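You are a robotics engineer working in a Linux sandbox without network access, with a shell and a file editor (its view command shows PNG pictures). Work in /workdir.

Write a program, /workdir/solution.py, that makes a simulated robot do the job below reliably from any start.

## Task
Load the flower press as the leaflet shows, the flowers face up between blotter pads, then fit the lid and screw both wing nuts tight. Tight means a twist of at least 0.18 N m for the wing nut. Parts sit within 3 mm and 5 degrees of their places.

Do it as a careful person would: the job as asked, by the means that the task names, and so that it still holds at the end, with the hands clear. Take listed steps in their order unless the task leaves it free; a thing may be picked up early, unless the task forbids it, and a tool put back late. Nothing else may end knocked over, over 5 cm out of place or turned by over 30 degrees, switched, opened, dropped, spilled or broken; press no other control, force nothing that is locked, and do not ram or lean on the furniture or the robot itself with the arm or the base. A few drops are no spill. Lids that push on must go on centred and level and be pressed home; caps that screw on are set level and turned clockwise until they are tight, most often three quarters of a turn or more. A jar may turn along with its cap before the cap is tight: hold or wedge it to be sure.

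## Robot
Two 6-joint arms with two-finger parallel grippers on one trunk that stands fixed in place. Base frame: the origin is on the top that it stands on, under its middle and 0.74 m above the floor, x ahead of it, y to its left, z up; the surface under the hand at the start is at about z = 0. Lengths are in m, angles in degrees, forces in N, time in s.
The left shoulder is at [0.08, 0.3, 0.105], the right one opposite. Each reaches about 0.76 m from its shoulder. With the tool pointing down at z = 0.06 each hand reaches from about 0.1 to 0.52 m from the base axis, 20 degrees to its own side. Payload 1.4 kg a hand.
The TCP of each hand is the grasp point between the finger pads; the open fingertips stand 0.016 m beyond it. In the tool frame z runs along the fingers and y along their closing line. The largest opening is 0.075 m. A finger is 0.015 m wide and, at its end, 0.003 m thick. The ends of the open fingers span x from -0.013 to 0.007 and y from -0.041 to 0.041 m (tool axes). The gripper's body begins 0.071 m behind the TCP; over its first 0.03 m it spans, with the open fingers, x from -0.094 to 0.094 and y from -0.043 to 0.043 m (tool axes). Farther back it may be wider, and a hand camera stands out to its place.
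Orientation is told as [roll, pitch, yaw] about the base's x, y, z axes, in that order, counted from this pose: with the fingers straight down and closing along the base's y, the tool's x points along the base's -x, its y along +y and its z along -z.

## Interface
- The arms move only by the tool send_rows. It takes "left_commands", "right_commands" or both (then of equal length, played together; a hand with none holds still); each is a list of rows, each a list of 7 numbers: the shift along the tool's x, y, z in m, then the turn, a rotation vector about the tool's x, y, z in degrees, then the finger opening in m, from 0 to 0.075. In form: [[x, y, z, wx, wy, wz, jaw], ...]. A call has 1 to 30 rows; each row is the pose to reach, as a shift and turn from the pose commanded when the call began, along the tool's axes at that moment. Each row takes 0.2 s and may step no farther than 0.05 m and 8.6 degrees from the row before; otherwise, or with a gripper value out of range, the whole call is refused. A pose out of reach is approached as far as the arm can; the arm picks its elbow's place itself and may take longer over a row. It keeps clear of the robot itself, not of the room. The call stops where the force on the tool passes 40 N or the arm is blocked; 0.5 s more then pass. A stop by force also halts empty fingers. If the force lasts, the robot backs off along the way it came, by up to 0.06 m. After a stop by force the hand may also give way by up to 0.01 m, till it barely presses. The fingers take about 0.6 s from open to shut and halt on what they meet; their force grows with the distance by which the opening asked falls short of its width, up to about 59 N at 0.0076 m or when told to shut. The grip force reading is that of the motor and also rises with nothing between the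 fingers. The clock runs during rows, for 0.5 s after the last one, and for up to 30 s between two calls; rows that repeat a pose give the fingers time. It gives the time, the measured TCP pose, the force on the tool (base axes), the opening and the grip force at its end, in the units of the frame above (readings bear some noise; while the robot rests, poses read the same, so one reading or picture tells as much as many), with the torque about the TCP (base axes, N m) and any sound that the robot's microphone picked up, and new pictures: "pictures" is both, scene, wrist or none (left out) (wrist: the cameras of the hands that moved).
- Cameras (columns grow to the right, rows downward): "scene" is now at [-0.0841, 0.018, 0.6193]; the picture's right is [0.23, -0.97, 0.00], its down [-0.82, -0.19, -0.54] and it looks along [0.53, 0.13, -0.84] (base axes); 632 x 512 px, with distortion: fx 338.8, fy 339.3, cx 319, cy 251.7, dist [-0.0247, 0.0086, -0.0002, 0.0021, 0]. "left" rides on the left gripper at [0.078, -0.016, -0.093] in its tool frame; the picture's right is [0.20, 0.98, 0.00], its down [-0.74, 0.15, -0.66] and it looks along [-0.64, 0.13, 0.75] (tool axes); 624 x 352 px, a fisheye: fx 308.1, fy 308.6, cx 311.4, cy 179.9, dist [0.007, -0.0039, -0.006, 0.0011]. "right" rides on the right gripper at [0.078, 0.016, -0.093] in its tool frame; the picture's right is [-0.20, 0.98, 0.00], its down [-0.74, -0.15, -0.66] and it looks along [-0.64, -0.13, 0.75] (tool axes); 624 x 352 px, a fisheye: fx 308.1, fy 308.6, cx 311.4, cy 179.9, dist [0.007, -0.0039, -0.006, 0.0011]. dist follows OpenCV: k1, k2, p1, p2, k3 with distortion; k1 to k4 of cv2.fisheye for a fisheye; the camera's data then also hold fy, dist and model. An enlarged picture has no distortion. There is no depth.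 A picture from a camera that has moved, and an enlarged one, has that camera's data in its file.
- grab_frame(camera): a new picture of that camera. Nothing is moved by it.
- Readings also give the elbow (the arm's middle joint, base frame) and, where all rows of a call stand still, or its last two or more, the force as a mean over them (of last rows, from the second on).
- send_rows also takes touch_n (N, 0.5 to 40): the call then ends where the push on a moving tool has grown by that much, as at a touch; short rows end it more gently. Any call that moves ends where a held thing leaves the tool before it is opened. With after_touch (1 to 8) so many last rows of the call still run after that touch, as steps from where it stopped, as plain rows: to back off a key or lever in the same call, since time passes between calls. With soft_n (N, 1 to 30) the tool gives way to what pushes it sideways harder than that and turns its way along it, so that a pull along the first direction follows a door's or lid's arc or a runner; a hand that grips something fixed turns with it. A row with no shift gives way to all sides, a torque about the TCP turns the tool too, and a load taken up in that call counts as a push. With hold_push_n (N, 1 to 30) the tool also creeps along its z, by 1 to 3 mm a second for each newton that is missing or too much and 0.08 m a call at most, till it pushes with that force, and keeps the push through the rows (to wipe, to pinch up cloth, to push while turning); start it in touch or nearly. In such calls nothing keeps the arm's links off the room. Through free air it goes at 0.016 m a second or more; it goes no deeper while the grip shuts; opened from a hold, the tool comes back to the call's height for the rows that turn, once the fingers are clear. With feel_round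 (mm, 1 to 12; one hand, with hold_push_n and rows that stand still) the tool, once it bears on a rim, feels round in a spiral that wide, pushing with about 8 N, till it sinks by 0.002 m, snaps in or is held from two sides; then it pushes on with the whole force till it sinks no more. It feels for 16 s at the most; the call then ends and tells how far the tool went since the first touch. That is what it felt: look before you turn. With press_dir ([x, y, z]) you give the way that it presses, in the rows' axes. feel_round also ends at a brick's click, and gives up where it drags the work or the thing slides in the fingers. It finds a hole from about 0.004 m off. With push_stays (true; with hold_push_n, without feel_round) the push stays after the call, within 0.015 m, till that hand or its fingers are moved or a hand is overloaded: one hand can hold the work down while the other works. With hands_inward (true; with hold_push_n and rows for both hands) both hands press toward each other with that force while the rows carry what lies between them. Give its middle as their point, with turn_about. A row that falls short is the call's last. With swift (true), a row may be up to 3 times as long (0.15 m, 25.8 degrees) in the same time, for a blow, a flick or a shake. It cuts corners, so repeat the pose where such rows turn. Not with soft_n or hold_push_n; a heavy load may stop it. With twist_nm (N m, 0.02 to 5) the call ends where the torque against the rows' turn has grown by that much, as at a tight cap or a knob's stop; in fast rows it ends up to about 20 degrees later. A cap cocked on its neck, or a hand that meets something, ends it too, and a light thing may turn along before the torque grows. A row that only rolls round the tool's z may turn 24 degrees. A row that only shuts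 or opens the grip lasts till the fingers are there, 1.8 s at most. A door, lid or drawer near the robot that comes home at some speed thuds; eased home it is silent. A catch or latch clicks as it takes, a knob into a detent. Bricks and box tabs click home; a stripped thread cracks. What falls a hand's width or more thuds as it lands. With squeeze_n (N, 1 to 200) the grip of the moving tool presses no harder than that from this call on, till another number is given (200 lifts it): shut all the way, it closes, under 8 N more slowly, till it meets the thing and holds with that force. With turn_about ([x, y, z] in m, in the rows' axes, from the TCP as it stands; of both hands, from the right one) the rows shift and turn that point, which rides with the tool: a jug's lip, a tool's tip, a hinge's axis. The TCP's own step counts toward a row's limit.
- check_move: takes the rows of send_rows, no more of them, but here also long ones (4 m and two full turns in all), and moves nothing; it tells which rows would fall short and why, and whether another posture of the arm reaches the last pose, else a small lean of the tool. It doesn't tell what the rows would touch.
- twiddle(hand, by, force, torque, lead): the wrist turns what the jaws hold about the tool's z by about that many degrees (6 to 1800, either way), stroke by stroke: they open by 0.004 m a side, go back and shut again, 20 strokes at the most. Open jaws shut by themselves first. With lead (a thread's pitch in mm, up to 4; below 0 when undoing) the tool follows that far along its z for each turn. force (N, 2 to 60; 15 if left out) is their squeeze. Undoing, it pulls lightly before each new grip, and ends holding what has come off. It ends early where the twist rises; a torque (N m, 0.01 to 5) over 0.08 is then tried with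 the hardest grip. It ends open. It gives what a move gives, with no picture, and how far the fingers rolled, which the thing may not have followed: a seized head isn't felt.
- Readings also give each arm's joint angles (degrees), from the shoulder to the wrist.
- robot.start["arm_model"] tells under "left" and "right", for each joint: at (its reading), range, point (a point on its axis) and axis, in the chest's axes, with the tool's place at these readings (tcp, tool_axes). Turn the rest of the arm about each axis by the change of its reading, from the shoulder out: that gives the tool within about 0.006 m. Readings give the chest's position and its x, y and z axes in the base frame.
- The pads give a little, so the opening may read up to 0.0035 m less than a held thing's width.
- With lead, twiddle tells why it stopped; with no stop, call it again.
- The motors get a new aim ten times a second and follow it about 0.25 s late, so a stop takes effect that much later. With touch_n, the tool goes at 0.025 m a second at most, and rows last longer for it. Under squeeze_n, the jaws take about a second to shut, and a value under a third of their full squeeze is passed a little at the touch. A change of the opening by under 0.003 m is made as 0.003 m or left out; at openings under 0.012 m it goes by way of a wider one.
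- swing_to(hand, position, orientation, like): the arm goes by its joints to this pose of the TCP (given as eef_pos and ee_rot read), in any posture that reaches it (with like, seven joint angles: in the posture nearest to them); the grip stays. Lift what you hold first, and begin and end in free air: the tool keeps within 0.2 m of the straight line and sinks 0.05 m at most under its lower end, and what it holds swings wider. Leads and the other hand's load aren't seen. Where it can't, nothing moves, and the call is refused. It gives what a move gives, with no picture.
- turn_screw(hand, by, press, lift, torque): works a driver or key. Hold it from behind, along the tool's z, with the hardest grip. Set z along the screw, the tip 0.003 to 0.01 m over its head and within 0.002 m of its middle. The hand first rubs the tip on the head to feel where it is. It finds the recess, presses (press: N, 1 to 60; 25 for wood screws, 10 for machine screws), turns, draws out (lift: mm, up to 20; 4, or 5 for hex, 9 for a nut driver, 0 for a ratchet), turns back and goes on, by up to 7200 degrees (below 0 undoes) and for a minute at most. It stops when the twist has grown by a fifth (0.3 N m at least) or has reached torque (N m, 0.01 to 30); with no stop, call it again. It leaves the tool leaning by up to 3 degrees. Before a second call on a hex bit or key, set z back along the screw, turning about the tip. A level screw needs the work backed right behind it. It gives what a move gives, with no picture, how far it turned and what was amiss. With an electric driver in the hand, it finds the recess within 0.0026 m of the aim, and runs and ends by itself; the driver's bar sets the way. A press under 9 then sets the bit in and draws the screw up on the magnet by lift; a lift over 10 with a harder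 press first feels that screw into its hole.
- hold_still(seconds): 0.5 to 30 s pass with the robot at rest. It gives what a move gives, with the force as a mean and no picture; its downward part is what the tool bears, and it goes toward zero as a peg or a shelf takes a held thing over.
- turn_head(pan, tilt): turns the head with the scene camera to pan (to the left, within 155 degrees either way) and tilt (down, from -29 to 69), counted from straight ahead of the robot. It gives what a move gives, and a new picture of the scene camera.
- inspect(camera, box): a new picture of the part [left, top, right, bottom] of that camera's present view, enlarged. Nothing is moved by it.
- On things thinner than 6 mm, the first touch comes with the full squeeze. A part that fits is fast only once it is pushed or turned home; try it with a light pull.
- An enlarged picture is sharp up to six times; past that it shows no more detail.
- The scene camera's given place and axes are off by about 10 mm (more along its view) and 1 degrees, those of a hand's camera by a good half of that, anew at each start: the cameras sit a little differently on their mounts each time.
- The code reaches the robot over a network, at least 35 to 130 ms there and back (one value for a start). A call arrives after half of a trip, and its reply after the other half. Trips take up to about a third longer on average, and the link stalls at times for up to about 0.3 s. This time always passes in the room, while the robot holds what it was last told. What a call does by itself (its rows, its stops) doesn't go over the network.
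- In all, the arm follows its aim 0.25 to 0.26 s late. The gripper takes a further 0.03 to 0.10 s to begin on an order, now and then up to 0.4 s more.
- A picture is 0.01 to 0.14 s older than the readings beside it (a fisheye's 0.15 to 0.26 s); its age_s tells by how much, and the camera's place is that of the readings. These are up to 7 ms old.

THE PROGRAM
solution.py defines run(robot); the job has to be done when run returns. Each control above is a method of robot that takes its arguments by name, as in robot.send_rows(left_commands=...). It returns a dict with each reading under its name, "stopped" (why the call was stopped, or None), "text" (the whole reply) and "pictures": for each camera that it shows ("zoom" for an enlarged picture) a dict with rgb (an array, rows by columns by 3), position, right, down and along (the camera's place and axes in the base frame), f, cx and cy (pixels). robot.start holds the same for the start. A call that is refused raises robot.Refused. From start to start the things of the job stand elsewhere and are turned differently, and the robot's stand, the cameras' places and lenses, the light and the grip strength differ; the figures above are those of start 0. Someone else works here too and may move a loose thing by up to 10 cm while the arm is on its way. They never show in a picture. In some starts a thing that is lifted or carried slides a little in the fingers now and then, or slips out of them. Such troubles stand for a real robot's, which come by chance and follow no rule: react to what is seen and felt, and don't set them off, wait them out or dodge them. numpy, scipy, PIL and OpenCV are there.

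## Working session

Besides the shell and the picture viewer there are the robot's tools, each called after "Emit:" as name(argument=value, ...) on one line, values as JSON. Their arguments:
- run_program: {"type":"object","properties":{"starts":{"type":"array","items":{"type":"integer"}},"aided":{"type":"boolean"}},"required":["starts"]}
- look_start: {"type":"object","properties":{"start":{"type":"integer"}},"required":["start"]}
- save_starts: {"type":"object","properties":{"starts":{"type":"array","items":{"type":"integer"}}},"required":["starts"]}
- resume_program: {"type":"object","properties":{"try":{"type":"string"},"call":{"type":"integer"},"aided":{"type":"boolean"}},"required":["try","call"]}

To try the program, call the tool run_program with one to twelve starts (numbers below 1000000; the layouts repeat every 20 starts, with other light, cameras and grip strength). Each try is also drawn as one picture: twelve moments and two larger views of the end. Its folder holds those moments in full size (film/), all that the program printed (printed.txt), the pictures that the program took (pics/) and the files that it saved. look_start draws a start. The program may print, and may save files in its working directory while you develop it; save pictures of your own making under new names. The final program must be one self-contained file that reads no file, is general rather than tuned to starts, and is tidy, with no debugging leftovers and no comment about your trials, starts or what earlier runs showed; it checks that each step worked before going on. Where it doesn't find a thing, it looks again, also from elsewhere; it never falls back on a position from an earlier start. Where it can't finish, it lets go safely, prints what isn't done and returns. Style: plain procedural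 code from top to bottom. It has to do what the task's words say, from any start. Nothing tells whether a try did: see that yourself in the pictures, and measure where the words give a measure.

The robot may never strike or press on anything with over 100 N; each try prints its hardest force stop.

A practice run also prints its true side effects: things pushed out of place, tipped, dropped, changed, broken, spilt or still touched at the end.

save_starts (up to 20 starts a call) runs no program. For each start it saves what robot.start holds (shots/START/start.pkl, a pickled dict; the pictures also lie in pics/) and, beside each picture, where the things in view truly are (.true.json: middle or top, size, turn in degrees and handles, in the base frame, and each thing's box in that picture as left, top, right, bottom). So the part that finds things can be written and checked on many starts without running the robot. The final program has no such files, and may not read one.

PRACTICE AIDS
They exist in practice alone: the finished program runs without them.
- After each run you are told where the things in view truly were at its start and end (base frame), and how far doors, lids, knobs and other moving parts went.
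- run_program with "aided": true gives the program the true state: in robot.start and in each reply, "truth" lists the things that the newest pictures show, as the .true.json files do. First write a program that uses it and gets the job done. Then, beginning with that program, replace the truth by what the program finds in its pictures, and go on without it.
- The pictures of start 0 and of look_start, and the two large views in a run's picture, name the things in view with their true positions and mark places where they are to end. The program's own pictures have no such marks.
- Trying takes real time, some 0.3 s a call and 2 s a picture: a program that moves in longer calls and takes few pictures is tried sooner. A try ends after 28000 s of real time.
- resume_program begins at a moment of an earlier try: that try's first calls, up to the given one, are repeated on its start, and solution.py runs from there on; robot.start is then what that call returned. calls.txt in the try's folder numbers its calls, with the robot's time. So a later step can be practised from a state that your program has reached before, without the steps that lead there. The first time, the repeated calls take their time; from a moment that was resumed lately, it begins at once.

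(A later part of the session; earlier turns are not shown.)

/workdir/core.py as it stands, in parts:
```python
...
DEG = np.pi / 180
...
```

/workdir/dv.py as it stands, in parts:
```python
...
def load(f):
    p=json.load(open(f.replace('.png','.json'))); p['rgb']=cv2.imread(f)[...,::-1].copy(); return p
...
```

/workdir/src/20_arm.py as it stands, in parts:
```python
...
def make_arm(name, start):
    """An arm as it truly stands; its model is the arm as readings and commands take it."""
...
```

```bash
cd /workdir && cat src/55_bench.py src/60_slabs.py
```

```text
# ---------------------------------------------------------------- what lies on the bench

def lookouts():
    """Ways to look at the bench, each more thorough than the last; they take points and give a view."""
    yield scene_view
    for arm in job.arms:
        park(arm)
    yield scene_view
    for arm, places in ((job.left, ((0.4, 0.1), (0.18, 0.05), (0.45, 0.35), (0.25, 0.45))),
                        (job.right, ((0.42, -0.1), (0.25, -0.1), (0.35, -0.3)))):
        for place in places:
            goal = leaned(arm, view_pose(arm, np.r_[place, 0], azimuth(arm, place), 10 * DEG, height=0.15), 30 * DEG)
            if goal is not None:
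                travel(arm, goal, exact=True, jaw=OPEN)
                yield lambda points: hand_view(arm, points)
        park(arm)


def survey(look):
    """Brings the lists of loose flowers and nuts up to date wherever the bench can be seen."""
    centre, half = np.array([0.33, 0.06, 0.0]), (0.28, 0.42)
    view = look(box_corners(*half, 0, 0.02) + centre)
    hide(view, apply(job.press, box_corners(0.1, 0.028, 0, job.stack + FLOWER_H * bool(job.layer))))
    for side in job.nuts_on:
        hide(view, apply(job.press, box_corners(0.02, 0.02, job.stack, job.stack + 0.03) + (side * BOLT_X, 0, 0)))
    seen = []
    for kind, count in job.wanted.items():
        found = (spots(view, "brass", centre, half, 0.015, 0.009, 0.25) if kind == "nut"
                 else spots(view, kind, centre, half, 0.013, 0.017, 0.35))
        found = [spot for spot in found if spot.p[0] < job.back[0] + 0.04 and failures_at(spot.p) < 6
                 and all(apart(spot.p, thing.p) > 0.026 for thing in seen if kind == "nut")]
        seen += [Bag(kind=kind, **vars(spot)) for spot in found[:count]]
    hidden = [thing for thing in job.things if all(apart(thing.p, other.p) > 0.03 for other in seen)
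              and sample(view.clear, project(view, ring(0.025, 0, 8) + thing.p)[:, None]).min() < 0.5]
    job.things = seen + hidden
    keep("survey", view, things=job.things)


def failures_at(place, arm=None):
    return sum(apart(place, other) < 0.02 and arm in (None, name) for other, name in job.failures)


def find_thing(kind):
    """The loose flower of this colour, or the nut, that is easiest to take."""
    def doubt(thing):
        return failures_at(thing.p) + 10 * max(0, (0.35 if kind == "nut" else 0.62) - thing.score)

    best = None
    for patience, look in enumerate(lookouts()):
        survey(look)
        best = min((thing for thing in job.things if thing.kind == kind), default=None,
                   key=lambda thing: apart(thing.p, job.left.points[0]) + 0.2 * doubt(thing))
        if best is not None and doubt(best) <= 3 * patience:
            return best
    if best is None:
        raise Trouble("no %s was found" % (kind if kind == "nut" else kind + " flower"))
    return best


def map_board():
    """Notes the places that lie well within the spread of the kit, and so on its board."""
    places = [thing.p[:2] for thing in job.things if thing.score > 0.6] + [mark.T[:2, 3] for mark in job.marks]
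    places += [T[:2, 3] for T in job.slabs["pad"]]
    hull = cv2.convexHull(np.array(places, np.float32))
    grid = ground_grid(np.mean(places, 0), 0.3, 0.3, BOARD_TOP, 0.005).reshape(-1, 3)
    job.board = grid[[cv2.pointPolygonTest(hull, (float(x), float(y)), True) > 0.022 for x, y, _ in grid]]


def slab_points(kind, z):
    length, width, _ = SLAB[kind]
    return np.array([(x, y, z) for x in np.linspace(-length, length, 19) for y in np.linspace(-width, width, 7)])


def bolt_points():
    return apply(job.press, [(x, 0, z) for x in (-BOLT_X, BOLT_X) for z in np.linspace(0, BOLT_TOP - RESTING_TOP["base"], 13)])


def obstacles(ignore=None):
    """Points all over what stands on the bench."""
    points = [bolt_points(), apply(job.press, np.vstack([slab_points("base", 0), slab_points("pad", job.stack)]))]
    points += [apply(T, slab_points(kind, 0)) for kind, poses in job.slabs.items() for T in poses]
    for thing in job.things + job.layer:
        if thing is not ignore:
            radius, z = (0.016, 0.008) if thing.kind == "nut" else (FLOWER_R, 0.004)
            points += [ring(radius, z, 16) + thing.p, ring(radius / 2, z, 6) + thing.p]
    return np.vstack(points)


def hand_gap(T, jaw, points):
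    """How near a hand comes to these points; what lies between the open fingers counts as clear."""
    x, y, z = apply(inverse(T), points[points[:, 2] > apply(T, (0, 0, TIP))[2] - 0.002]).T
    up, aside = TIP - z, np.abs(y)
    body = np.max([np.abs(x) - 0.1, aside - 0.045, z + 0.071], 0)
    roots = np.max([np.abs(x + 0.05) - 0.045, aside - jaw / 2 - 0.03, z + 0.055], 0)
    fingers = np.max([-up, x - 0.007, -0.8 * (x + 0.005 + 0.7 * up), 0.012 - aside, aside - jaw / 2 - 0.003 - 0.27 * up], 0)
    return np.min([body, roots, fingers], initial=1.0)


def leaflet_gap(arm, T, jaw):
    """How near a hand and its wrist come to the leaflet, which leans away behind the kit."""
    wrist = apply(T, WRIST)
    motor = wrist - 0.016 * UP + 0.11 * unit((wrist - arm.points[0]) * [1, 1, 0])
    corners = [(x, side * (jaw / 2 + 0.03), -0.055) for x in (-0.094, 0.0) for side in (-1, 1)] + [(0.1, 0, -0.075)]
    x, y, z = np.vstack([apply(T, corners), motor]).T
    return np.maximum(0.82 * (job.back[0] + 0.7 * z - x), job.back[1] - y).min()


def crowding(arm, T, jaw, points):
    """A cost that grows as a hand in this pose gets close to other things."""
    near, leaflet = hand_gap(T, jaw, points), leaflet_gap(arm, T, jaw)
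    return sum(slope * max(0, room - gap_) for gap_, room, slope in
               ((near, 0.008, 100), (near, 0.002, 500), (leaflet, 0.018, 150), (leaflet, 0.006, 500)))


def free_place():
    """A clear place on the board that both hands reach well."""
    room = cKDTree(obstacles()[:, :2]).query(job.board[:, :2])[0]
    far = np.max([np.linalg.norm(job.board[:, :2] - arm.points[0][:2], axis=1) for arm in job.arms], 0)
    press = np.linalg.norm(np.maximum(np.abs(apply(inverse(job.press), job.board))[:, :2] - SLAB["base"][:2], 0), axis=1)
    cost = (0.1 * far + np.maximum(0, far - 0.42) + 8 * np.maximum(0, 0.04 - room) + 2 * np.maximum(0, 0.07 - press)
            + 0.02 * np.array([failures_at(place) for place in job.board]))
    return job.board[cost.argmin()]


def hand_over(place, tip_z, yaw, lean=0.0):
    """The tool's pose with the lowest corners of its fingertips at a height, round a place."""
    R = hand_axes(yaw, lean)
    grip = np.r_[place[:2], tip_z + 0.003 + 0.005 * np.sin(abs(lean))]
    return pose(R, grip - R @ (0, 0, TIP - 0.003))


def first_in_reach(arm, options, margin=6 * DEG):
    """The cheapest of these grips that the arm can take and lift from; or None."""
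    return next((grip for grip in sorted(options, key=lambda grip: grip.cost)
                 if all(reach(arm, raised(grip.T, dz), margin) is not None for dz in (0.035, 0))), None)


def easiest_grip(arm, place, tip_z, jaw, leans, ignore=None, dislike=lambda yaw: 0.0):
    """The best pose for a hand round a place, with its cost; or None."""
    points, way, options = obstacles(ignore), azimuth(arm, place), []
    for turn in np.arange(-120, 121, 5) * DEG:
        for lean in leans:
            T = hand_over(place, tip_z, way + turn, lean)
            cost = 0.1 * abs(turn) + 2 * lean + 0.8 * (lean > 0 or arm is job.right) + dislike(way + turn)
            options.append(Bag(T=T, arm=arm, cost=cost + crowding(arm, T, jaw, points)))
    return first_in_reach(arm, options)


def carry(arm, goal):
    """Takes a small thing to a pose by the lowest way that leads clear of the press and its bolts."""
    here, points, bolts = tool(arm), obstacles(), bolt_points()
    z = max(here[2, 3] + 0.02, goal[2, 3], 0.062)
    side = np.sign(apply(inverse(job.press), arm.points[0])[1])
    corner, gate, middle = apply(job.press, [(0.17, 0.09 * side, 0), (-0.005, 0.075 * side, 0), (-0.005, 0, 0)])
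    for via in ([], [middle], [gate, middle], [corner, gate, middle], [middle, gate]):
        way = [raised(here, z - here[2, 3])] + [pose(goal[:3, :3], np.r_[p[:2], z]) for p in [*via, goal[:3, 3]]]
        poses = [nudged(a, gap(b, a) * share) for a, b in zip(way, way[1:]) for share in np.linspace(0, 1, 25)]
        if (all(hand_gap(T, arm.width, points) > 0.006 and leaflet_gap(arm, T, arm.width) > 0.006
                and min(apart(apply(T, (0, 0, TIP)), bolt) for bolt in bolts[::13]) > 0.027 for T in poses)
                and all(reach(arm, T) is not None for T in way)):
            dbg("low way", len(via))
            return move(arm, way + [goal], step=0.025, exact=True)
    travel(arm, goal, step=0.025, exact=True)


def back_off(arm):
    """Opens the fingers a little and lifts the hand clear."""
    if arm.jaw < arm.width - 0.001 or arm.jaw == 0:
        set_jaw(arm, min(OPEN, arm.width + 0.016))
    way = way_up(arm, tool(arm), TRAVEL_Z)
    try:
        if way:
            move(arm, way, step=0.015)
    except Mishap:
        pass
    get_in_step(arm)


def attempts(count, what):
    """Counts the attempts at a step, and gives the step up after the last."""
    yield from range(count)
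    raise Trouble(what)


# ---------------------------------------------------------------- the press, its pads and its lid

NEAR = (0.004, 0.004, 0.001, 0.3 * DEG, 0.3 * DEG, 2 * DEG)
ON_TOP = (0.003, 0.003, 0.003, 2 * DEG, 2 * DEG, 2 * DEG)
HELD = (0.006, 0.006, 0.004, 6 * DEG, 6 * DEG, 4 * DEG)


def set_press(T):
    """Notes the base's pose, with its x the way the left hand faces when it works there."""
    way = azimuth(job.left, T[:2, 3]) - 20 * DEG
    job.press = level(*T[:2, 3], RESTING_TOP["base"], way + wrap(heading(T) - way, np.pi))


def stack_top():
    return RESTING_TOP["base"] + job.stack


def find_press():
    """Looks for a press that has been moved, by the slab on its top."""
    for look in lookouts():
        loose = [T for poses in job.slabs.values() for T in poses]
        for fit in find_slabs(look, job.top_kind, 2, loose, stack_top(), 0.45):
            if abs(fit.T[2, 3] - stack_top()) < 0.012:
                set_press(fit.T)
                park(job.right)
                return
    raise Trouble("the press was not found")


def look_at_press():
    """Finds the base anew with the left hand's camera, and gives the view."""
    arm = job.left
    park(job.right)
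    for _ in attempts(3, "the press could not be made out"):
        goal = hand_over(apply(job.press, (-0.073, -0.02, 0)), TRAVEL_Z - TIP, heading(job.press) + 11 * DEG)
        travel(arm, leaned(arm, goal, 30 * DEG) if reach(arm, goal) is None else goal, exact=True, jaw=OPEN)
        view = hand_view(arm, apply(job.press, box_corners(0.115, 0.05, -0.015, 0.075)))
        keep("press", view, T=job.press, stack=job.stack)
        rim = Bag(**vars(view))
        if job.stack:
            hide(rim, apply(job.press, box_corners(0.1, 0.028, 0, job.stack + FLOWER_H)), 4)
        for spread, searches in ((NEAR, SEARCH), (3 * np.array(NEAR), WIDE_SEARCH)):
            fit = fit_slab(rim, "base", job.press, spread, searches, bolts_from=job.stack)
            dbg("press %.2f" % fit.share, fit.count, mm(gap(fit.T, job.press)))
            if fit.share > 0.7 and fit.count > 30:
                set_press(fit.T)
                return view
        find_press()


def next_slab(kind):
    """The pose of the loose pad or lid that is to go on next."""
    if not job.slabs[kind]:
        for look in lookouts():
            job.slabs[kind] = [fit.T for fit in find_slabs(look, kind, 1, [job.press])]
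            if job.slabs[kind]:
                break
        else:
            raise Trouble("the %s was not found" % kind)
        park(job.right)
    job.slabs[kind].sort(key=lambda T: -T[0, 3])
    return job.slabs[kind].pop(0)


def over_press(kind, hold, underside):
    """The tool's pose that holds the slab level and true to the bolts, with its underside at a height."""
    T = level(*job.press[:2, 3], underside + SLAB[kind][2], heading(job.press))
    return T @ level(0, 0, 0, 0 if hold[0, 0] < 0 else np.pi) @ inverse(hold)


def slab_grip(kind, T):
    """The pose in which the left hand best takes a resting slab across its width."""
    arm, points, options = job.left, obstacles(), []
    floor = BOARD_TOP if T[2, 3] - SLAB[kind][2] > 0.004 else 0.0
    slope = np.arcsin(T[2, 0]) * (tilt(T) > 2 * DEG)
    for yaw, sense in ((heading(T), 1), (heading(T) + np.pi, -1)):
        for shift in np.arange(-0.04, 0.041, 0.01):
            for lean in np.array([0, 7, 14, 21]) * DEG:
                place = apply(T, (shift, 0, 0))
                tip_z = max(place[2] - (0.0075 if kind == "pad" else 0.0095), floor + 0.0015)
                grip = hand_over(place, tip_z, yaw, lean + sense * slope)
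                hover, down = (over_press(kind, inverse(grip) @ T, z) for z in (BOLT_TOP + 0.018, stack_top()))
                cost = (20 * abs(shift) + 3 * lean + 0.1 * abs(wrap(yaw - heading(job.press)))
                        + crowding(arm, grip, OPEN, points) + crowding(arm, down, OPEN, bolt_points())
                        + 10 * (reach(arm, hover) is None))
                options.append(Bag(T=grip, cost=cost))
    grip = first_in_reach(arm, options, 4 * DEG)
    if grip is None:
        raise Mishap("the %s lies out of reach" % kind)
    dbg("grip cost %.1f" % grip.cost, mm(apply(inverse(T), grip.T[:3, 3])), "tilt %.0f yaw %.0f" % (tilt(grip.T) / DEG, facing(grip.T) / DEG))
    return grip.T


def holds_slab(kind):
    return job.left.jaw == 0 and abs(job.left.width - 2 * SLAB[kind][1] + 0.001) < 0.004


def take_slab(kind, T):
    """Picks up a pad or the lid; gives its pose in the hand and the pose in which it was taken."""
    arm, grip = job.left, slab_grip(kind, T)
    for looks in range(3):
        travel(arm, above(arm, grip, 0.035), exact=True, jaw=OPEN)
        view = hand_view(arm, apply(T, box_corners(0.11, 0.04, -0.005, 0.005)))
        fit = fit_slab(view, kind, T, LOOSE, WIDE_SEARCH)
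        keep("take_" + kind, view, T0=T, T=fit.T)
        dbg("take", kind, "%.2f" % fit.share, fit.count, mm(gap(fit.T, T)))
        if fit.share < 0.65:
            raise Mishap("the %s is no longer where it was" % kind)
        T, grip = fit.T, slab_grip(kind, fit.T)
        if np.linalg.norm(gap(grip, tool(arm))[3:]) < 20 * DEG:
            break
    approach(arm, grip, 0.0012, 0.016, span=0.04)
    set_jaw(arm, 0.0, squeeze_n=25)
    dbg("width", arm.width, arm.reply["left_grasp_force"])
    if not holds_slab(kind):
        raise Mishap("the %s was not gripped" % kind)
    return inverse(tool(arm)) @ T, tool(arm)


def slab_in_hand(kind, hold):
    """Looks how the held slab sits in the hand now."""
    arm, tip = job.left, pose(p=(0, 0, TIP - 0.004))
    if not holds_slab(kind):
        raise Mishap("the %s slipped out" % kind)
    view, fits = hand_view(arm, apply(tool(arm) @ hold, box_corners(0.115, 0.035, -0.015, 0.015))), []
    for shift, pitch in ((0, 0), (0, 9), (0, -9), (0.012, 0), (-0.012, 0), (0, 18), (0, -18)):
        slid = nudged(tip, np.array([shift, 0, 0, 0, pitch * DEG, 0])) @ inverse(tip)
        fits.append(fit_slab(view, kind, tool(arm) @ slid @ hold, HELD, WIDE_SEARCH))
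        if fits[-1].share > 0.8:
            break
    fit = max(fits, key=lambda fit: fit.share)
    keep("held_" + kind, view, T0=tool(arm) @ hold, T=fit.T)
    dbg("held", kind, "%.2f" % fit.share, fit.count, len(fits), mm(gap(fit.T, tool(arm) @ hold)))
    if fit.share < 0.6:
        raise Mishap("the %s has slid in the hand" % kind)
    return inverse(tool(arm)) @ fit.T


def swing_over(goal, **options):
    """Carries a held slab to a pose above the bolts; a wide turn is made well clear of the leaflet."""
    arm = job.left
    here, via = tool(arm), np.r_[arm.points[0][:2] + (0.25, 0.02), TRAVEL_Z + 0.004]
    way = way_up(arm, here, via[2])
    if abs(wrap(facing(here) - facing(goal))) > 45 * DEG:
        way += [T for T in (pose(here[:3, :3], via), pose(goal[:3, :3], via)) if reach(arm, T) is not None]
    move(arm, way + way_up(arm, goal, TRAVEL_Z)[::-1] + [goal], 0.025, **options)


def fit_over_bolts(kind, hold):
    """Carries the held slab to the press, threads it on both bolts and sets it down."""
    arm = job.left
    swing_over(above(arm, over_press(kind, hold, BOLT_TOP + 0.003), 0.011), exact=True)
    for attempt in range(6):
        hold = slab_in_hand(kind, hold)
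        aside = 0.0012 * (attempt > 1) * np.array([np.cos(attempt * np.pi / 2), np.sin(attempt * np.pi / 2), 0, 0, 0, 0])
        approach(arm, nudged(over_press(kind, hold, BOLT_TOP + 0.003), aside), 0.0005, 0.009, hold[:3, 3], BOLT_X)
        move(arm, [raised(tool(arm), -0.012)], 0.003)
        dbg("first", mm(gap(over_press(kind, hold, BOLT_TOP - 0.009) @ hold, tool(arm) @ hold)))
        hold = slab_in_hand(kind, hold)
        if apply(tool(arm) @ hold, [(x, 0, -SLAB[kind][2]) for x in (-BOLT_X, BOLT_X)])[:, 2].max() < BOLT_TOP - 0.004:
            break
        dbg("MISSED")
        keep("scene_miss", scene_view(apply(job.press, box_corners(0.125, 0.06, -0.02, 0.08))), T=tool(arm) @ hold, press=job.press)
        move(arm, [raised(tool(arm), 0.015), above(arm, over_press(kind, hold, BOLT_TOP + 0.003), 0.011)], 0.005, exact=True)
    else:
        raise Mishap("the %s would not go over the bolts" % kind)
    bed = job.top + (0.002 if job.stack == 0 else 0.0008 + FLOWER_H * bool(job.layer))
    move(arm, [raised(tool(arm), over_press(kind, hold, bed)[2, 3] - tool(arm)[2, 3])], 0.005)
    dbg("down", mm(gap(over_press(kind, hold, bed) @ hold, tool(arm) @ hold)))
    set_jaw(arm, 0.07)
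    move(arm, [raised(tool(arm), 0.015)], 0.005)


def put_back(kind, grip):
    """Takes a slab that is still in the hand back to where it was picked up."""
    try:
        if holds_slab(kind):
            swing_over(raised(grip, 0.02))
            move(job.left, [raised(grip, 0.003)], 0.005)
    except Mishap:
        pass


def slab_is_on(kind):
    """Looks whether a new slab lies true on the stack, and notes it if so."""
    below = job.stack
    job.stack += SLAB[kind][2] + FLOWER_H * bool(job.layer)
    view = look_at_press()
    fit = fit_slab(view, kind, raised(job.press, job.stack), ON_TOP, holes=False)
    off = gap(fit.T, raised(job.press, job.stack))
    dbg("on top", kind, "%.2f" % fit.share, fit.count, mm(off))
    if fit.share < 0.7 or np.abs(off[:2]).max() > 0.003 or abs(off[2]) > 0.004 or tilt(fit.T) > 3 * DEG:
        job.stack = below
        return False
    job.top, job.top_kind, job.layer = fit.T[2, 3], kind, []
    return True


def add_slab(kind):
    """Puts a pad or the lid on the stack."""
    colour = job.layer and job.layer[0].kind
    for attempt in attempts(6, "the %s could not be fitted" % kind):
        grip = None
        try:
            if attempt and colour:
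                add_flowers(colour)
            elif attempt or job.stack == 0:
                look_at_press()
            hold, grip = take_slab(kind, next_slab(kind))
            fit_over_bolts(kind, hold)
        except Mishap as mishap:
            dbg("MISHAP", mishap)
            keep("scene_mishap", scene_view(box_corners(0.2, 0.3, 0, 0.02) + (0.33, 0.2, 0)))
            if grip is not None:
                put_back(kind, grip)
            back_off(job.left)
        if grip is not None and slab_is_on(kind):
            return
```

```bash
cd /workdir && cat src/70_flowers.py src/90_run.py solution.py devrun.py
```

```text
# ---------------------------------------------------------------- flowers

LYING = (0.006, 0.006, 0.005, 20 * DEG, 20 * DEG, 1e-3)
LEVEL = (0.004, 0.004, 0.0002, 0.5 * DEG, 0.5 * DEG, 1e-3)
LAID = (0.004, 0.004, 0.0003, 10 * DEG, 10 * DEG, 1e-3)
PINCHED = (0.004, 0.004, 0.001, 8 * DEG, 8 * DEG, 1e-3)
FLOWER_MIDDLE = np.array([0, 0, FLOWER_H / 2])
FLOWER_JAW = 0.054
FLOWER_SQUEEZE = 3
LEANS = np.arange(0, 31, 5) * DEG


def hide_bolts(view, above_z):
    for x in (-BOLT_X, BOLT_X):
        hide(view, apply(job.press, box_corners(0.0035, 0.0035, above_z - RESTING_TOP["base"],
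                                                BOLT_TOP - RESTING_TOP["base"]) + (x, 0, 0)))


def flower_view(arm, T):
    view = hand_view(arm, box_corners(0.04, 0.04, -0.008, 0.015) + T[:3, 3])
    hide_bolts(view, T[2, 3] + FLOWER_H)
    return view


def see_flower(arm, colour, T, spread):
    """Fits a loose flower near this pose in a close picture from a hand."""
    view = flower_view(arm, T)
    near = spots(view, colour, T[:3, 3], (0.022, 0.022), T[2, 3] + 0.005, 0.017, 0.3)
    fit = fit_flower(view, colour, pose(T[:3, :3], np.r_[near[0].p[:2], T[2, 3]]), spread) if near else None
    keep("flower", view, T0=T, T=fit and fit.T, colour=colour)
    if fit:
        dbg("see", colour, "%.2f %.2f" % (fit.cover, fit.snug), fit.face_down, fit.anchored, mm(gap(fit.T, T)[:3]), mm(fit.T[:3, 3]), "tilt %.0f" % (tilt(fit.T) / DEG))
    if fit is None or fit.cover < 0.8 or fit.snug < (0.4 if fit.anchored else 0.6):
        raise Mishap("the flower is no longer where it was")
    z = min((0, BOARD_TOP, RESTING_TOP["lid"], RESTING_TOP["pad"], job.top), key=lambda z: abs(z - fit.T[2, 3]))
    if tilt(fit.T) < 8 * DEG and abs(z - fit.T[2, 3]) < 0.0035:
        fit.T = fit_flower(view, colour, pose(p=np.r_[fit.T[:2, 3], z]), LEVEL).T
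    return fit


def flower_in_hand(arm, colour, hold):
    """Looks how the held flower, which the fingers squash a little, sits in the hand now."""
    if arm.width < 0.02:
        raise Mishap("the flower slipped out")
    T, across = tool(arm) @ hold, hold[1, :3]
    view = flower_view(arm, T)
    fit = fit_flower(view, colour, T, PINCHED, np.eye(3) - np.outer(across, across) * (1 - arm.width / FLOWER_R / 2))
    keep("heldflower", view, T0=T, T=fit.T, colour=colour, hold=hold, width=arm.width)
    dbg("in hand %.2f %.2f" % (fit.cover, fit.snug), fit.face_down, fit.anchored, mm(gap(fit.T, T)))
    return inverse(tool(arm)) @ fit.T if fit.cover > 0.75 and fit.snug > (0.3 if fit.anchored else 0.6) else hold


def flower_grip(arm, flower, T):
    """The way in which a hand takes a flower; a tilted one is taken across its slope."""
    tilted, middle, now = tilt(T) > 8 * DEG, apply(T, FLOWER_MIDDLE), facing(tool(arm))
    tip_z = max(BOARD_TOP + 0.0005, middle[2] - 0.003) if tilted else T[2, 3] + 0.002
    close, failures = apart(tool(arm)[:3, 3], middle) < 0.04, failures_at(middle, arm.name)

    def dislike(yaw):
        slope = abs(T[:3, 2] @ (-np.sin(yaw), np.cos(yaw), 0)) * tilted
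        return (12 * slope + 0.5 * close * abs(wrap(yaw - now)) + 0.6 * failures
                + 0.2 * min(failures, 1) * np.cos(2 * yaw + 2 * failures))

    return easiest_grip(arm, middle, tip_z, FLOWER_JAW, LEANS, flower, dislike)


def look_at_flower(arm, flower):
    """Takes the hand over a flower; gives the flower's fit and the pose in which to take it."""
    fit = Bag(T=pose(p=flower.p - FLOWER_MIDDLE))
    for looks in range(4):
        grip = flower_grip(arm, flower, fit.T)
        if grip is None:
            raise Mishap("the flower lies out of reach")
        if looks == 3 or looks and np.linalg.norm(gap(grip.T, tool(arm))[3:]) < 12 * DEG:
            return fit, grip.T
        travel(arm, above(arm, grip.T, 0.03), TRAVEL_Z if apart(tool(arm)[:3, 3], flower.p) > 0.04 else 0,
               exact=True, jaw=FLOWER_JAW)
        fit = see_flower(arm, flower.kind, fit.T, LAID if flower.p[2] > job.top else LYING)
        flower.p = apply(fit.T, FLOWER_MIDDLE)


def pinch_flower(arm, T):
    """Shuts the fingers lightly on a flower; gives its pose in the hand."""
    width = set_jaw(arm, 0.0, squeeze_n=FLOWER_SQUEEZE)
    dbg("width", width, arm.reply[arm.name + "_grasp_force"])
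    if not 0.026 < width < 0.042:
        raise Mishap("the flower was not gripped")
    hold = inverse(tool(arm)) @ T
    hold[1, 3] -= apply(hold, FLOWER_MIDDLE)[1]
    return hold


def flower_goal(hold, place, R):
    """The tool's pose, with these axes, in which the held flower hangs just over a place."""
    rim = apply(hold, np.vstack([ring(0.017, 0), ring(0.017, FLOWER_H)]))
    lowest = (np.vstack([rim, box_corners(0.005, 0.02, 0, TIP)]) @ R.T)[:, 2].min()
    return pose(R, np.r_[place[:2] - (R @ apply(hold, FLOWER_MIDDLE))[:2], place[2] + 0.0012 - lowest])


def set_flower_down(arm, colour, hold, place, R, tolerance):
    """Carries the held flower to a place, with the hand's axes R, and lets it go there."""
    carry(arm, above(arm, flower_goal(hold, place, R), 0.018))
    hold = flower_in_hand(arm, colour, hold)
    approach(arm, flower_goal(hold, place, R), tolerance)
    set_jaw(arm, FLOWER_JAW - 0.004)
    move(arm, [raised(tool(arm), 0.02)], 0.008)


def pass_flower(arm, colour, hold):
    """Lays the held flower flat on the board where the left hand can take it straight."""
    place, now = free_place(), facing(tool(arm))
    lean = np.arcsin(tool(arm)[:3, 2] @ (np.cos(now), np.sin(now), 0))
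    grip = easiest_grip(arm, place, BOARD_TOP + 0.002, FLOWER_JAW, [lean])
    if grip is None:
        raise Mishap("there is no way to put the flower down")
    dbg("pass to", place, "lean %.0f" % (lean / DEG))
    set_flower_down(arm, colour, hold, place, grip.T[:3, :3], 0.002)
    job.things.append(Bag(kind=colour, p=place + FLOWER_MIDDLE, score=1.0))


def fetch_flower(flower, place):
    """Brings a flower to its place on the pad, or first to where the left hand can take it straight.

    Tells whether the pad is to be looked at again.
    """
    grips = [flower_grip(arm, flower, pose(p=flower.p - FLOWER_MIDDLE)) for arm in job.arms]
    grips = grips[:1] if flower.p[2] > job.top and grips[0] else grips
    arm = min(filter(None, grips), key=lambda grip: grip.cost, default=Bag(arm=job.left)).arm
    dbg("flower", flower.kind, flower.p, "%.2f" % flower.score, arm.name, [g and round(float(g.cost), 1) for g in grips], len(job.things))
    try:
        park(job.right if arm is job.left else job.left)
        fit, grip = look_at_flower(arm, flower)
        if fit.face_down:
            raise Trouble("dev: face down")
        approach(arm, grip, 0.0014, 0.014)
        hold = pinch_flower(arm, fit.T)
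        job.things = [thing for thing in job.things if thing is not flower]
        if arm is job.left and tilt(hold) < 6 * DEG and tilt(grip) < 3 * DEG:
            set_flower_down(arm, flower.kind, hold, place, hand_axes(heading(job.press)), 0.0007)
            return True
        pass_flower(arm, flower.kind, hold)
        return False
    except Mishap as mishap:
        dbg("MISHAP", mishap)
        job.failures.append((flower.p, arm.name))
        job.things = [thing for thing in job.things if thing is not flower]
        back_off(arm)
        return arm is job.left


def look_at_layer(colour):
    """Looks at the top pad; gives the places that are still empty and the flowers that lie amiss."""
    view, top = look_at_press(), raised(job.press, job.stack)
    near = [spot.p for spot in spots(view, colour, top[:3, 3], (0.12, 0.12), top[2, 3] + 0.005, 0.017, 0.45)
            if np.all(np.abs(apply(inverse(top), spot.p)[:2]) < SLAB["pad"][:2])]
    bare = Bag(**vars(view))
    for p in near:
        hide(bare, flower_parts()[0] * 1.1 + p - FLOWER_MIDDLE)
    pad = fit_slab(bare, "pad", top, ON_TOP, holes=False)
    dbg("pad %.2f" % pad.share, pad.count, mm(gap(pad.T, top)))
    if pad.share > 0.6:
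        top = nudged(top, gap(pad.T, top) * (0.5, 0.5, 1, 0, 0, 0.5))
    places = [apply(top, (k * SPOT_PITCH, 0, 0)) for k in (-1, 1, 0)]
    job.top, job.layer, strays = top[2, 3], [], []
    hide_bolts(view, job.top + FLOWER_H)
    for p in near:
        fit = fit_flower(view, colour, pose(p=np.r_[p[:2], job.top]), LAID)
        flower = Bag(kind=colour, p=apply(fit.T, FLOWER_MIDDLE), score=1.0)
        off = min(apart(flower.p, place) for place in places)
        dbg("  laid %.2f %.2f" % (fit.cover, fit.snug), fit.face_down, fit.anchored, mm(apply(inverse(top), flower.p)[:2]), "tilt %.0f" % (tilt(fit.T) / DEG))
        (job.layer if off < 0.0018 and tilt(fit.T) < 10 * DEG and not fit.face_down else strays).append(flower)
    job.wanted[colour] = 3 - len(job.layer)
    return [place for place in places if all(apart(flower.p, place) > 0.01 for flower in job.layer)], strays


def add_flowers(colour):
    """Lays three flowers of a colour on the top pad, and sets right any that lie amiss."""
    changed = True
    for _ in attempts(24, "the %s flowers could not all be laid" % colour):
        try:
            if changed:
                empty, strays = look_at_layer(colour)
            if not empty:
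                return
            if strays:
                job.things += strays
                fetch_flower(strays[0], min(empty, key=lambda place: apart(place, strays[0].p)))
                job.things = [thing for thing in job.things if all(thing is not stray for stray in strays)]
            else:
                changed = fetch_flower(find_thing(colour), empty[0])
        except Mishap as mishap:
            dbg("MISHAP outer", mishap)
            for arm in job.arms:
                back_off(arm)


# ---------------------------------------------------------------- the job

def take_stock():
    """Notes where the kit lies, once the arms are calibrated."""
    job.stack, job.top, job.top_kind = 0.0, RESTING_TOP["base"], "base"
    job.layer, job.things, job.nuts_on, job.failures = [], [], [], []
    job.wanted = {**{colour: 3 for colour in LAYERS}, "nut": 2}
    base, lid = (next(mark.T for mark in job.marks if mark.kind == kind) for kind in ("base", "lid"))
    set_press(base)
    job.slabs = {"lid": [lid], "pad": [fit.T for fit in find_slabs(scene_view, "pad", 4, [base, lid])]}
    places = np.array([T[:2, 3] for T in [base, lid, *job.slabs["pad"]]])
    job.back = places[:, 0].max() + 0.047, places[:, 1].min() - 0.25
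    survey(scene_view)
    map_board()
import sys; sys.path.insert(0,'/workdir')
from devrun import *
def main(R):
    set_up(R); first_survey(); calibrate()
    dbg('misfit',job.misfit.round(1)); checkpoint('cal')
    take_stock(); dbg('things',[(t.kind,tuple(t.p[:2].round(3).tolist()),round(t.score,2)) for t in job.things],[T[:2,3].round(3) for T in job.slabs['pad']])
    for n,colour in enumerate(LAYERS):
        add_slab('pad'); checkpoint('pad%d'%n)
        add_flowers(colour); checkpoint('layer%d'%n)
    add_slab('pad'); checkpoint('pad3')
    add_slab('lid'); checkpoint('lid')
def run(robot): guarded(robot,main)
"""dev wrapper: records calls, allows checkpoints."""
import sys; sys.path.insert(0,'/workdir')
from dv import *
import os, traceback
class Rec:
    def __init__(s,robot):
        s.r=robot; s.start=robot.start; s.Refused=robot.Refused; s.n=0; s.log=[]; s.last=robot.start; s.truth=robot.start.get('truth')
    def __getattr__(s,name):
        f=getattr(s.r,name)
        def g(**kw):
            r=f(**kw); s.n+=1; s.last=r
            if r.get('truth'): s.truth=r['truth']
            s.log.append((s.n,name,kw,{k:v for k,v in r.items() if k not in('pictures','text')}))
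            odd=[k for k in r if not any(k.startswith(p) for p in('left_','right_','chest','head','time','text','stopped','pictures','truth')) and 'joints allow' not in k and 'stops so far' not in k]
            if r.get('stopped') or (odd and name!='inspect' and name!='grab_frame'): dbg('!! call',s.n,name,r.get('stopped'),[(k,r[k]) for k in odd])
            return r
        return g
F=[None]; T0=time.time()
def dbg(*a):
    if F[0] is None: F[0]=open('dbg.txt','a')
    print('[%d %ds]'%(getattr(getattr(job,'robot',None),'n',0),time.time()-T0),*a,file=F[0],flush=True)
core.dbg=dbg
def state(): return {k:v for k,v in vars(job).items() if k!='robot'}
def checkpoint(name):
    pickle.dump((job.robot.n,state()),open('ck_%s.pkl'%name,'wb')); dbg('CHECKPOINT',name)
def restore(robot,path):
    n,st=pickle.load(open(path,'rb')); vars(job).update(st); job.robot=robot; robot.n=n
    for a in job.arms: a.primed=getattr(a,'primed',False)
NV=[0]
def keep(tag,view,**kw):
    os.makedirs('views',exist_ok=True); NV[0]+=1
    d={k:v for k,v in vars(view).items() if k in('lens','T')}; d['rgb']=(view.rgb-4).astype(np.uint8); d['clear']=view.clear>0.5
    d['tint']=(float(np.log(view.rgb[0,0,0]/view.rgb[0,0,1])-view.red[0,0]),float(np.log(view.rgb[0,0,1]/view.rgb[0,0,2])-view.yellow[0,0]))
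    pickle.dump((d,kw),open('views/%04d_%03d_%s.pkl'%(job.robot.n,NV[0],tag),'wb'))
def getview(f):
    d,kw=pickle.load(open(f,'rb')); v=make_view(dict(d['lens'],rgb=d['rgb']),d['T'],d['tint']); v.clear=d['clear'].astype(np.float32); return v,kw
def guarded(robot,fn):
    R=Rec(robot)
    try: fn(R)
    except Exception: dbg(traceback.format_exc()); print(traceback.format_exc()[-300:])
    pickle.dump(R.log,open('log.pkl','wb')); pickle.dump(LAGS,open('lags.pkl','wb')); dbg('end cpu',time.process_time())
def spy(name,fn):
    f=getattr(core,name)
    def g(*a,**k):
        r=f(*a,**k); fn(r,*a,**k); return r
    setattr(core,name,g)
core.keep=keep
def mm(g): return (np.asarray(g)*np.r_[[1000]*3,[1/DEG]*3][:len(g)]).round(2)
core.mm=mm
LAGS=[]
_ll=core.learn_lag
def ll(arm,motor,direction,rate):
    LAGS.append((arm.name,rate,arm.motor.copy(),np.array(direction,float),lag_along(arm,direction)+motor-arm.motor,motor-arm.motor)); _ll(arm,motor,direction,rate)
core.learn_lag=ll
```

```bash
cd /workdir && ls runs/016_start0 runs/016_start0/film | head -50; tail -25 runs/016_start0/dbg.txt | cut -c1-200; cat runs/016_start0/printed.txt | tail -5; ls runs/016_start0/*.png runs/016_start0/*.json
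```

```text
runs/016_start0:
calls.txt
ck_cal.pkl
ck_layer0.pkl
ck_layer1.pkl
ck_layer2.pkl
ck_lid.pkl
ck_pad0.pkl
ck_pad1.pkl
ck_pad2.pkl
ck_pad3.pkl
dbg.txt
film
film.png
lags.pkl
log.pkl
pics
printed.txt
solution.py
views

runs/016_start0/film:
00_0s.png
01_36s.png
02_85s.png
03_116s.png
04_156s.png
05_229s.png
06_290s.png
07_401s.png
08_506s.png
09_636s.png
10_882s.png
11_954s.png
[351 2516s]    glide [0.   0.   0.   0.21 0.05 0.09] [ 0.19 -0.43 -0.02 -0.86  0.84 -0.05]
[352 2541s] first [-0.35 -0.28  0.83 -0.68  1.14 -0.08]
[353 2544s] held pad 0.88 136 1 [-0.01  0.01  0.01  0.01  0.02  0.01]
[354 2574s] down [-0.73 -0.05 -0.26 -0.59  1.22 -0.1 ]
[358 2661s] press 1.00 58 [ 0.08  0.18  0.29 -0.05  0.01  0.13]
[358 2661s] on top pad 0.99 177 [ 1.21 -0.57  0.26 -0.2   0.16 -0.1 ]
[358 2661s] CHECKPOINT pad3
[358 2662s] grip cost 0.0 [-0.   0.   6.5] tilt 0 yaw -90
[360 2710s] take lid 1.00 178 [-0.57  0.23  0.85  0.1  -0.05  0.05]
[360 2710s] grip cost 0.0 [ 0.01 -0.01  6.5 ] tilt 0 yaw -90
[361 2757s]    glide [0.59 0.97 6.51 7.11 0.75 1.13] [-0.57  1.26 -1.    0.23  0.35  0.16]
[362 2773s]    glide [0.   0.07 0.17 0.   0.27 0.19] [ 3.98 -2.04  3.37 -0.53 -0.46  0.02]
[364 2853s]    glide [0.63 0.53 2.94 3.37 0.69 0.77] [-0.16 -0.24 -1.7   0.23  0.25  0.15]
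[365 2879s]    glide [0.   0.18 0.08 0.17 0.   0.17] [ 0.95 -0.9  -0.37  0.04  0.15 -0.05]
[366 2891s]    glide [0.   0.   0.   0.29 0.   0.  ] [-0.63  0.03 -0.06  0.29  0.57 -0.05]
[367 2893s] width 0.0578 23.4
[369 2899s] held lid 0.93 156 1 [ 0.81 -0.43 -0.36 -0.13 -0.21 -0.01]
[370 2902s]    glide [ 0.71 -0.09  2.77  2.42  0.72  0.95] [-0.2   0.02  0.23  0.11 -0.06  0.05]
[371 2904s] first [-0.33  0.06 -2.1   0.2   0.05 -0.02]
[372 2905s] held lid 0.93 155 1 [-0.05  0.05  0.09  0.04  0.05  0.  ]
[373 2908s] down [ 0.24 -0.59 -0.03  0.03 -0.17 -0.02]
[377 2915s] press 1.00 58 [ 0.25  0.27  0.29 -0.06 -0.01 -0.03]
[377 2915s] on top lid 0.94 183 [-0.57  0.6   1.03  0.06  0.09  0.1 ]
[377 2915s] CHECKPOINT lid
[377 2915s] end cpu 59.54345302
runs/016_start0/film.pngls: cannot access 'runs/016_start0/*.json': No such file or directory
```

```bash
cd /workdir && cat src/40_edges.py | sed -n 1,147p; cat dv.py
```

```text
# ---------------------------------------------------------------- fitting known shapes to pictures

# An edge point holds: place, direction along the edge, direction across it, rounding and its look.
PALE_ENDS, DARK_LINE, RED_ENDS, LIGHT_ENDS = range(4)
SEARCH = (14, 10, 6, 4, 2.5, 2)
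WIDE_SEARCH = (24, 16, 10, 6, 4, 2.5, 2)


def straight(a, b, across, look, step=0.005, rounding=0.0):
    a, b = np.array(a, float), np.array(b, float)
    count = max(2, round(np.linalg.norm(b - a) / step))
    return np.array([[*a + (b - a) * (k + 0.5) / count, *unit(b - a), *across, rounding, look]
                     for k in range(count)])


def oval(centre, rx, ry, count, look, inward=False, yaw=0.0):
    angle = (np.arange(count) + 0.5) * 2 * np.pi / count
    cos, sin, zero = np.cos(angle), np.sin(angle), np.zeros(count)
    R = spin(yaw * UP).T
    return np.c_[np.c_[rx * cos, ry * sin, zero] @ R + centre, unit(np.c_[-rx * sin, ry * cos, zero]) @ R,
                 unit(np.c_[ry * cos, rx * sin, zero]) @ R * (-1 if inward else 1), zero, zero + look]


def placed(T, edges):
    R = T[:3, :3].T
    return np.c_[apply(T, edges[:, :3]), edges[:, 3:6] @ R, edges[:, 6:9] @ R, edges[:, 9:]]


def slab_edges(kind, camera, bolts_from=0.0, holes=True):
    """The edges of a slab, from the middle of its top, as a camera at this place sees them."""
    length, width, thick = SLAB[kind]
    inset, bevel = (0.0002, 0.0) if kind == "pad" else (0.0016, 0.0015)
    parts = []
    for out, far, along, half in (((1, 0, 0), length, (0, 1, 0), width), ((0, 1, 0), width, (1, 0, 0), length)):
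        for sign in (-1, 1):
            out_, along_ = sign * np.array(out, float), (half - 0.005) * np.array(along, float)
            near = kind != "pad" and camera @ out_ > far
            middle = (far - inset) * out_ - (thick - bevel if near else bevel) * UP
            parts.append(straight(middle - along_, middle + along_, out_, PALE_ENDS if kind == "pad" else RED_ENDS,
                                  0.006 if half > 0.05 else 0.003, bevel))
    if kind == "pad":
        parts += [oval((k * SPOT_PITCH, 0, 0), SPOT_R, SPOT_R, 28, DARK_LINE) for k in (-1, 0, 1)]
    if kind != "base" and holes:
        parts += [oval((k * BOLT_X, 0, -0.7 * bevel), HOLE_R, HOLE_R, 10, LIGHT_ENDS, True) for k in (-1, 1)]
    if kind == "lid":
        for x, size in ((-0.04, 0.008), (0.0, 0.012), (0.04, 0.008)):
            for yaw in np.arange(8) * 45 * DEG:
                centre = (x + size * np.cos(yaw), size * np.sin(yaw), 0)
                parts.append(oval(centre, 0.5 * size, 0.24 * size, 4, LIGHT_ENDS, True, yaw))
    if kind == "base":
        for x in (-BOLT_X, BOLT_X):
            across = unit(np.cross(UP, camera - (x, 0, 0)))
            top = BOLT_TOP - RESTING_TOP["base"] - 0.002
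            parts += [straight((x, 0, min(bolts_from + 0.003, top - 0.005)), (x, 0, top), side * across,
                               RED_ENDS, 0.005, -0.9 * BOLT_R) for side in (-1, 1)]
    return np.vstack(parts)


def outline_points(view, edges):
    """Where edges lie as seen from the camera: a rounded edge shows at its silhouette."""
    side = unit(np.cross(edges[:, 3:6], edges[:, :3] - view.T[:3, 3]))
    side *= np.sign((side * edges[:, 6:9]).sum(1))[:, None]
    return edges[:, :3] + edges[:, 9:10] * side, side


def find_edges(view, edges, search):
    """For each edge point, the pixel nearby at which the picture shows such an edge."""
    points, side = outline_points(view, edges)
    pixel = project(view, points)
    along = unit(project(view, points + 1e-4 * edges[:, 3:6]) - pixel)
    normal = along[:, ::-1] * [-1, 1]
    normal *= np.sign(((project(view, points + 1e-4 * side) - pixel) * normal).sum(1))[:, None]
    offsets = np.arange(-search - 4, search + 4.1, 0.5)
    grid = (pixel[:, None, None] + offsets[None, :, None, None] * normal[:, None, None]
            + np.array([-1.2, 0, 1.2])[None, None, :, None] * along[:, None, None])
    look = edges[:, 10].astype(int)
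    profile = np.choose(look[:, None], [sample(channel, grid, 1.0).mean(2)
                                        for channel in (view.rgb[..., 2], view.light, view.red, view.light)])
    brightness = np.where(look[:, None] == RED_ENDS, 1.0, gaussian_filter1d(profile, 4, axis=1))
    response = np.where(look[:, None] == DARK_LINE, gaussian_filter1d(profile, 2.0, axis=1, order=2, truncate=6),
                        -gaussian_filter1d(profile, 2.0, axis=1, order=1))
    strength = response / brightness / np.array([0.015, 0.002, 0.008, 0.015])[look][:, None]
    peak = (response > np.roll(response, 1, 1)) & (response >= np.roll(response, -1, 1)) & (np.abs(offsets) <= search)
    score = np.where(peak & (strength > 1), np.minimum(strength, 3 + 0.1 * strength), 0)
    score *= np.exp(-0.5 * (offsets / search) ** 2)
    rows, best = np.arange(len(edges)), score.argmax(1).clip(1, len(offsets) - 2)
    before, top, after = (response[rows, best + k] for k in (-1, 0, 1))
    shift = offsets[best] + 0.25 * np.clip((before - after) / np.minimum(before - 2 * top + after, -1e-9), -1, 1)
    found = pixel + shift[:, None] * normal
    visible = sample(view.clear, pixel[:, None])[:, 0] > 0.99
    usable = visible & (score[rows, best] > 0) & (sample(view.clear, found[:, None])[:, 0] > 0.99)
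    return points, found, normal, usable, visible


def fit_shape(view, T, edges, spread, searches):
    """Fits a shape's pose to the picture. Spread is how far the first guess may be off, as a twist."""
    guess, prior = T, np.diag(1 / np.asarray(spread, float) ** 2)
    for search in searches:
        points, found, normal, usable, visible = find_edges(view, placed(T, edges), search)
        if usable.sum() < 12:
            return Bag(T=guess, share=0.0, count=0, information=prior * 0)
        local = apply(inverse(T), points[usable])
        found, normal, scale = found[usable], normal[usable], max(0.5, search / 4)
        for _ in range(4):
            points = apply(T, local)
            pixel = project(view, points)
            miss = ((found - pixel) * normal).sum(1)
            slope = np.stack([((project(view, points + 1e-5 * axis) - pixel) * normal).sum(1) / 1e-5
                              for axis in np.eye(3)], 1)
            J = np.c_[slope, np.cross(points - T[:3, 3], slope)]
            weight = 1 / (1 + (miss / scale) ** 2) / (2 * scale) ** 2
            information = J.T @ (weight[:, None] * J)
            T = nudged(T, np.linalg.solve(information + prior, J.T @ (weight * miss) + prior @ gap(guess, T)))
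    count = int((np.abs(miss) < 1.0).sum())
    return Bag(T=T, share=count / visible.sum(), count=count, information=information)


def fit_slab(view, kind, T, spread, searches=SEARCH, **options):
    edges = slab_edges(kind, apply(inverse(T), view.T[:3, 3]), **options)
    return fit_shape(view, T, edges, spread, searches)


def slab_candidates(view, kind, centre, half_x, half_y, z, count, yaws=np.arange(0, 180, 4) * DEG):
    """The poses at which a slab's colour and size fit the picture best."""
    cell = 0.003
    length, width, thick = SLAB[kind]
    grid = ground_grid(centre, half_x + 0.12, half_y + 0.12, z - (0 if kind == "pad" else thick / 2), cell)
    pixels = project(view, grid)
    evidence = (2 * sample(likeness(view, kind), pixels) - 1) * sample(view.clear, pixels)
    offsets = ground_grid((0, 0), 0.126, 0.126, 0, cell)
    scores = []
    for yaw in yaws:
        local = np.abs(offsets @ spin(yaw * UP))
        beyond = np.maximum(local[..., 0] - length, local[..., 1] - width - (0 if kind == "pad" else 0.004))
        inside, rim, ring = beyond < 0, (beyond < 0) & (beyond > -0.01), (beyond > 0) & (beyond < 0.01)
        kernel = 0.25 * inside / inside.sum() + 0.25 * rim / rim.sum() - 0.5 * ring / ring.sum()
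        scores.append(cv2.filter2D(evidence, -1, kernel.astype(np.float32), borderType=cv2.BORDER_CONSTANT))
    best, turn = np.max(scores, 0), np.argmax(scores, 0)
    best[(np.abs(grid[..., :2] - centre[:2]) > (half_x, half_y)).any(-1)] = -1
    poses = []
    while len(poses) < count and best.max() > 0.15:
        at = np.unravel_index(best.argmax(), best.shape)
        poses.append(level(*grid[at][:2], z, yaws[turn[at]]))
        best[np.linalg.norm(grid - grid[at], axis=-1) < 0.045] = -1
    return poses


import sys; sys.path.insert(0,'/workdir')
import core
from core import *
import json, pickle, glob, time, copy
np.set_printoptions(suppress=True,linewidth=170,precision=4)
def load(f):
    p=json.load(open(f.replace('.png','.json'))); p['rgb']=cv2.imread(f)[...,::-1].copy(); return p
def wr(f,im): cv2.imwrite(f,np.ascontiguousarray(np.clip(im,0,255).astype(np.uint8)[...,::-1]))
def canvas(view,sc=1,mask=True):
    im=(view.rgb-4).copy()
    if mask: im[...,2]+=50*(1-view.clear)
    im=np.clip(im,0,255).astype(np.uint8)
    return cv2.resize(im,None,fx=sc,fy=sc,interpolation=cv2.INTER_CUBIC) if sc!=1 else im
def dots(im,view,pts,col=(0,255,0),sc=1,r=0):
    for a in project(view,np.asarray(pts).reshape(-1,3)): cv2.circle(im,tuple(int(v) for v in np.round((a+.5)*sc-.5)),r,col,-1)
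def drawslab(im,view,kind,T,col=(0,255,0),sc=1,**o):
    dots(im,view,outline_points(view,placed(T,slab_edges(kind,apply(inverse(T),view.T[:3,3]),**o)))[0],col,sc,1 if sc>1 else 0)
def tile(ims,cols):
    H=max(i.shape[0] for i in ims); W=max(i.shape[1] for i in ims); ims=[np.pad(i,((0,H-i.shape[0]),(0,W-i.shape[1]),(0,0))) for i in ims]
    while len(ims)%cols: ims.append(ims[0]*0)
    return np.vstack([np.hstack(ims[k:k+cols]) for k in range(0,len(ims),cols)])
```

View /workdir/runs/016_start0/film.png

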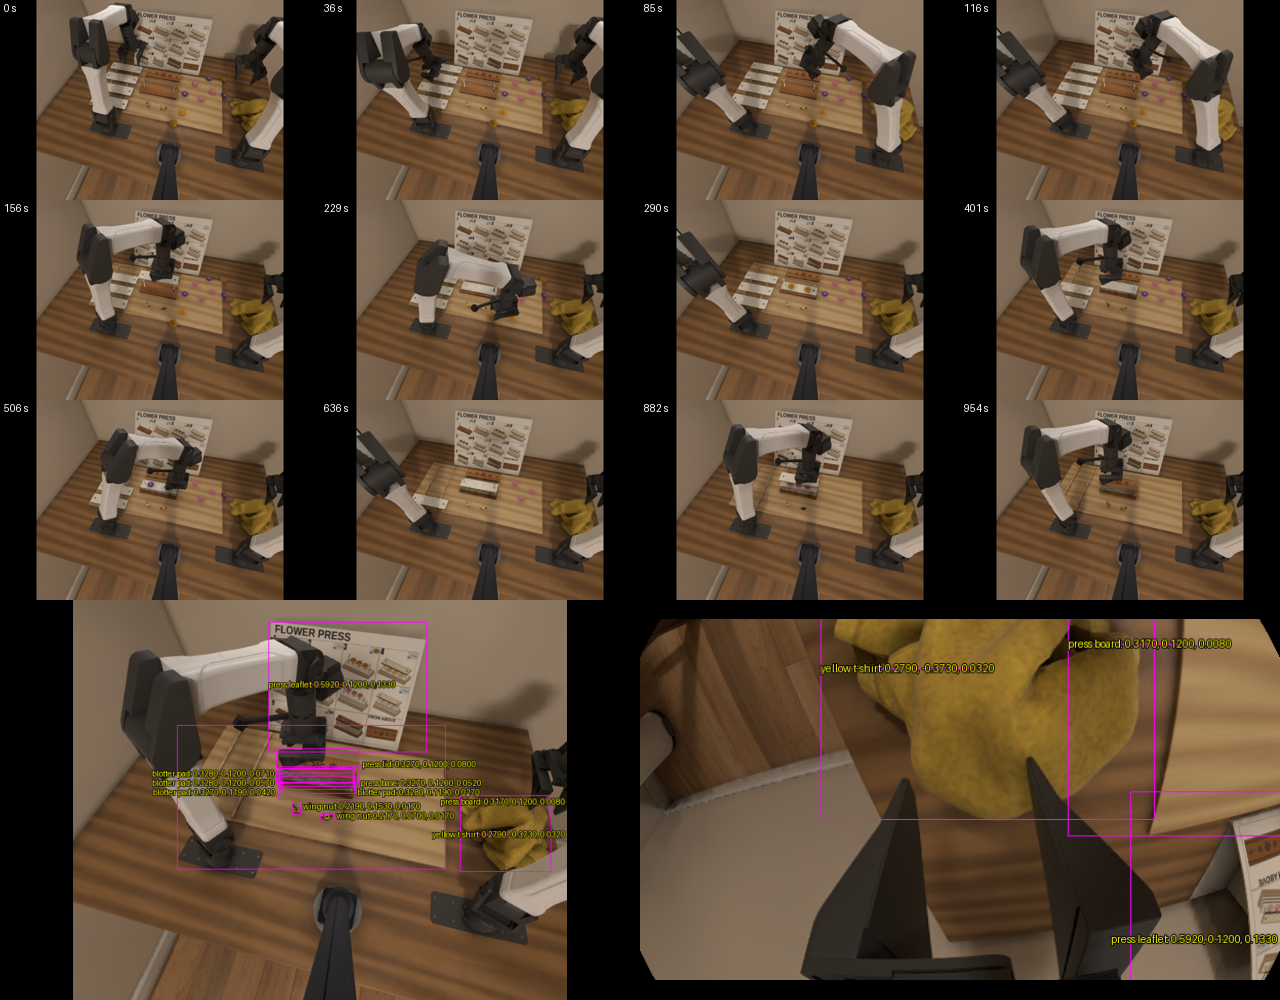

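```bash
cd /workdir && cat > tmp/n1.py <<'E'
from dv import *
st=pickle.load(open('shots/0/start.pkl','rb'))
arm=make_arm('left',st); print(np.array(arm.limits)/DEG, arm.points[0])
for s in range(20):
    tr=json.load(open(glob.glob('shots/%d/pics/*scene.true.json'%s)[0]))
    if s==0: print([t for t in (tr if isinstance(tr,list) else tr['things']) if 'nut' in str(t) or 'base' in str(t.get('name',''))])
    break
E
PYTHONPATH=. python3 tmp/n1.py; ls shots/0 shots/0/pics
```

```text
shots/0:
pics
start.pkl

shots/0/pics:
000_left.json
000_left.png
000_left.true.json
000_right.json
000_right.png
000_right.true.json
000_scene.json
000_scene.png
000_scene.true.jsonTraceback (most recent call last):
  File "/workdir/tmp/n1.py", line 1, in <module>
    from dv import *
  File "/workdir/dv.py", line 2, in <module>
    import core
  File "/workdir/core.py", line 9, in <module>
    import cv2
ModuleNotFoundError: No module named 'cv2'
```

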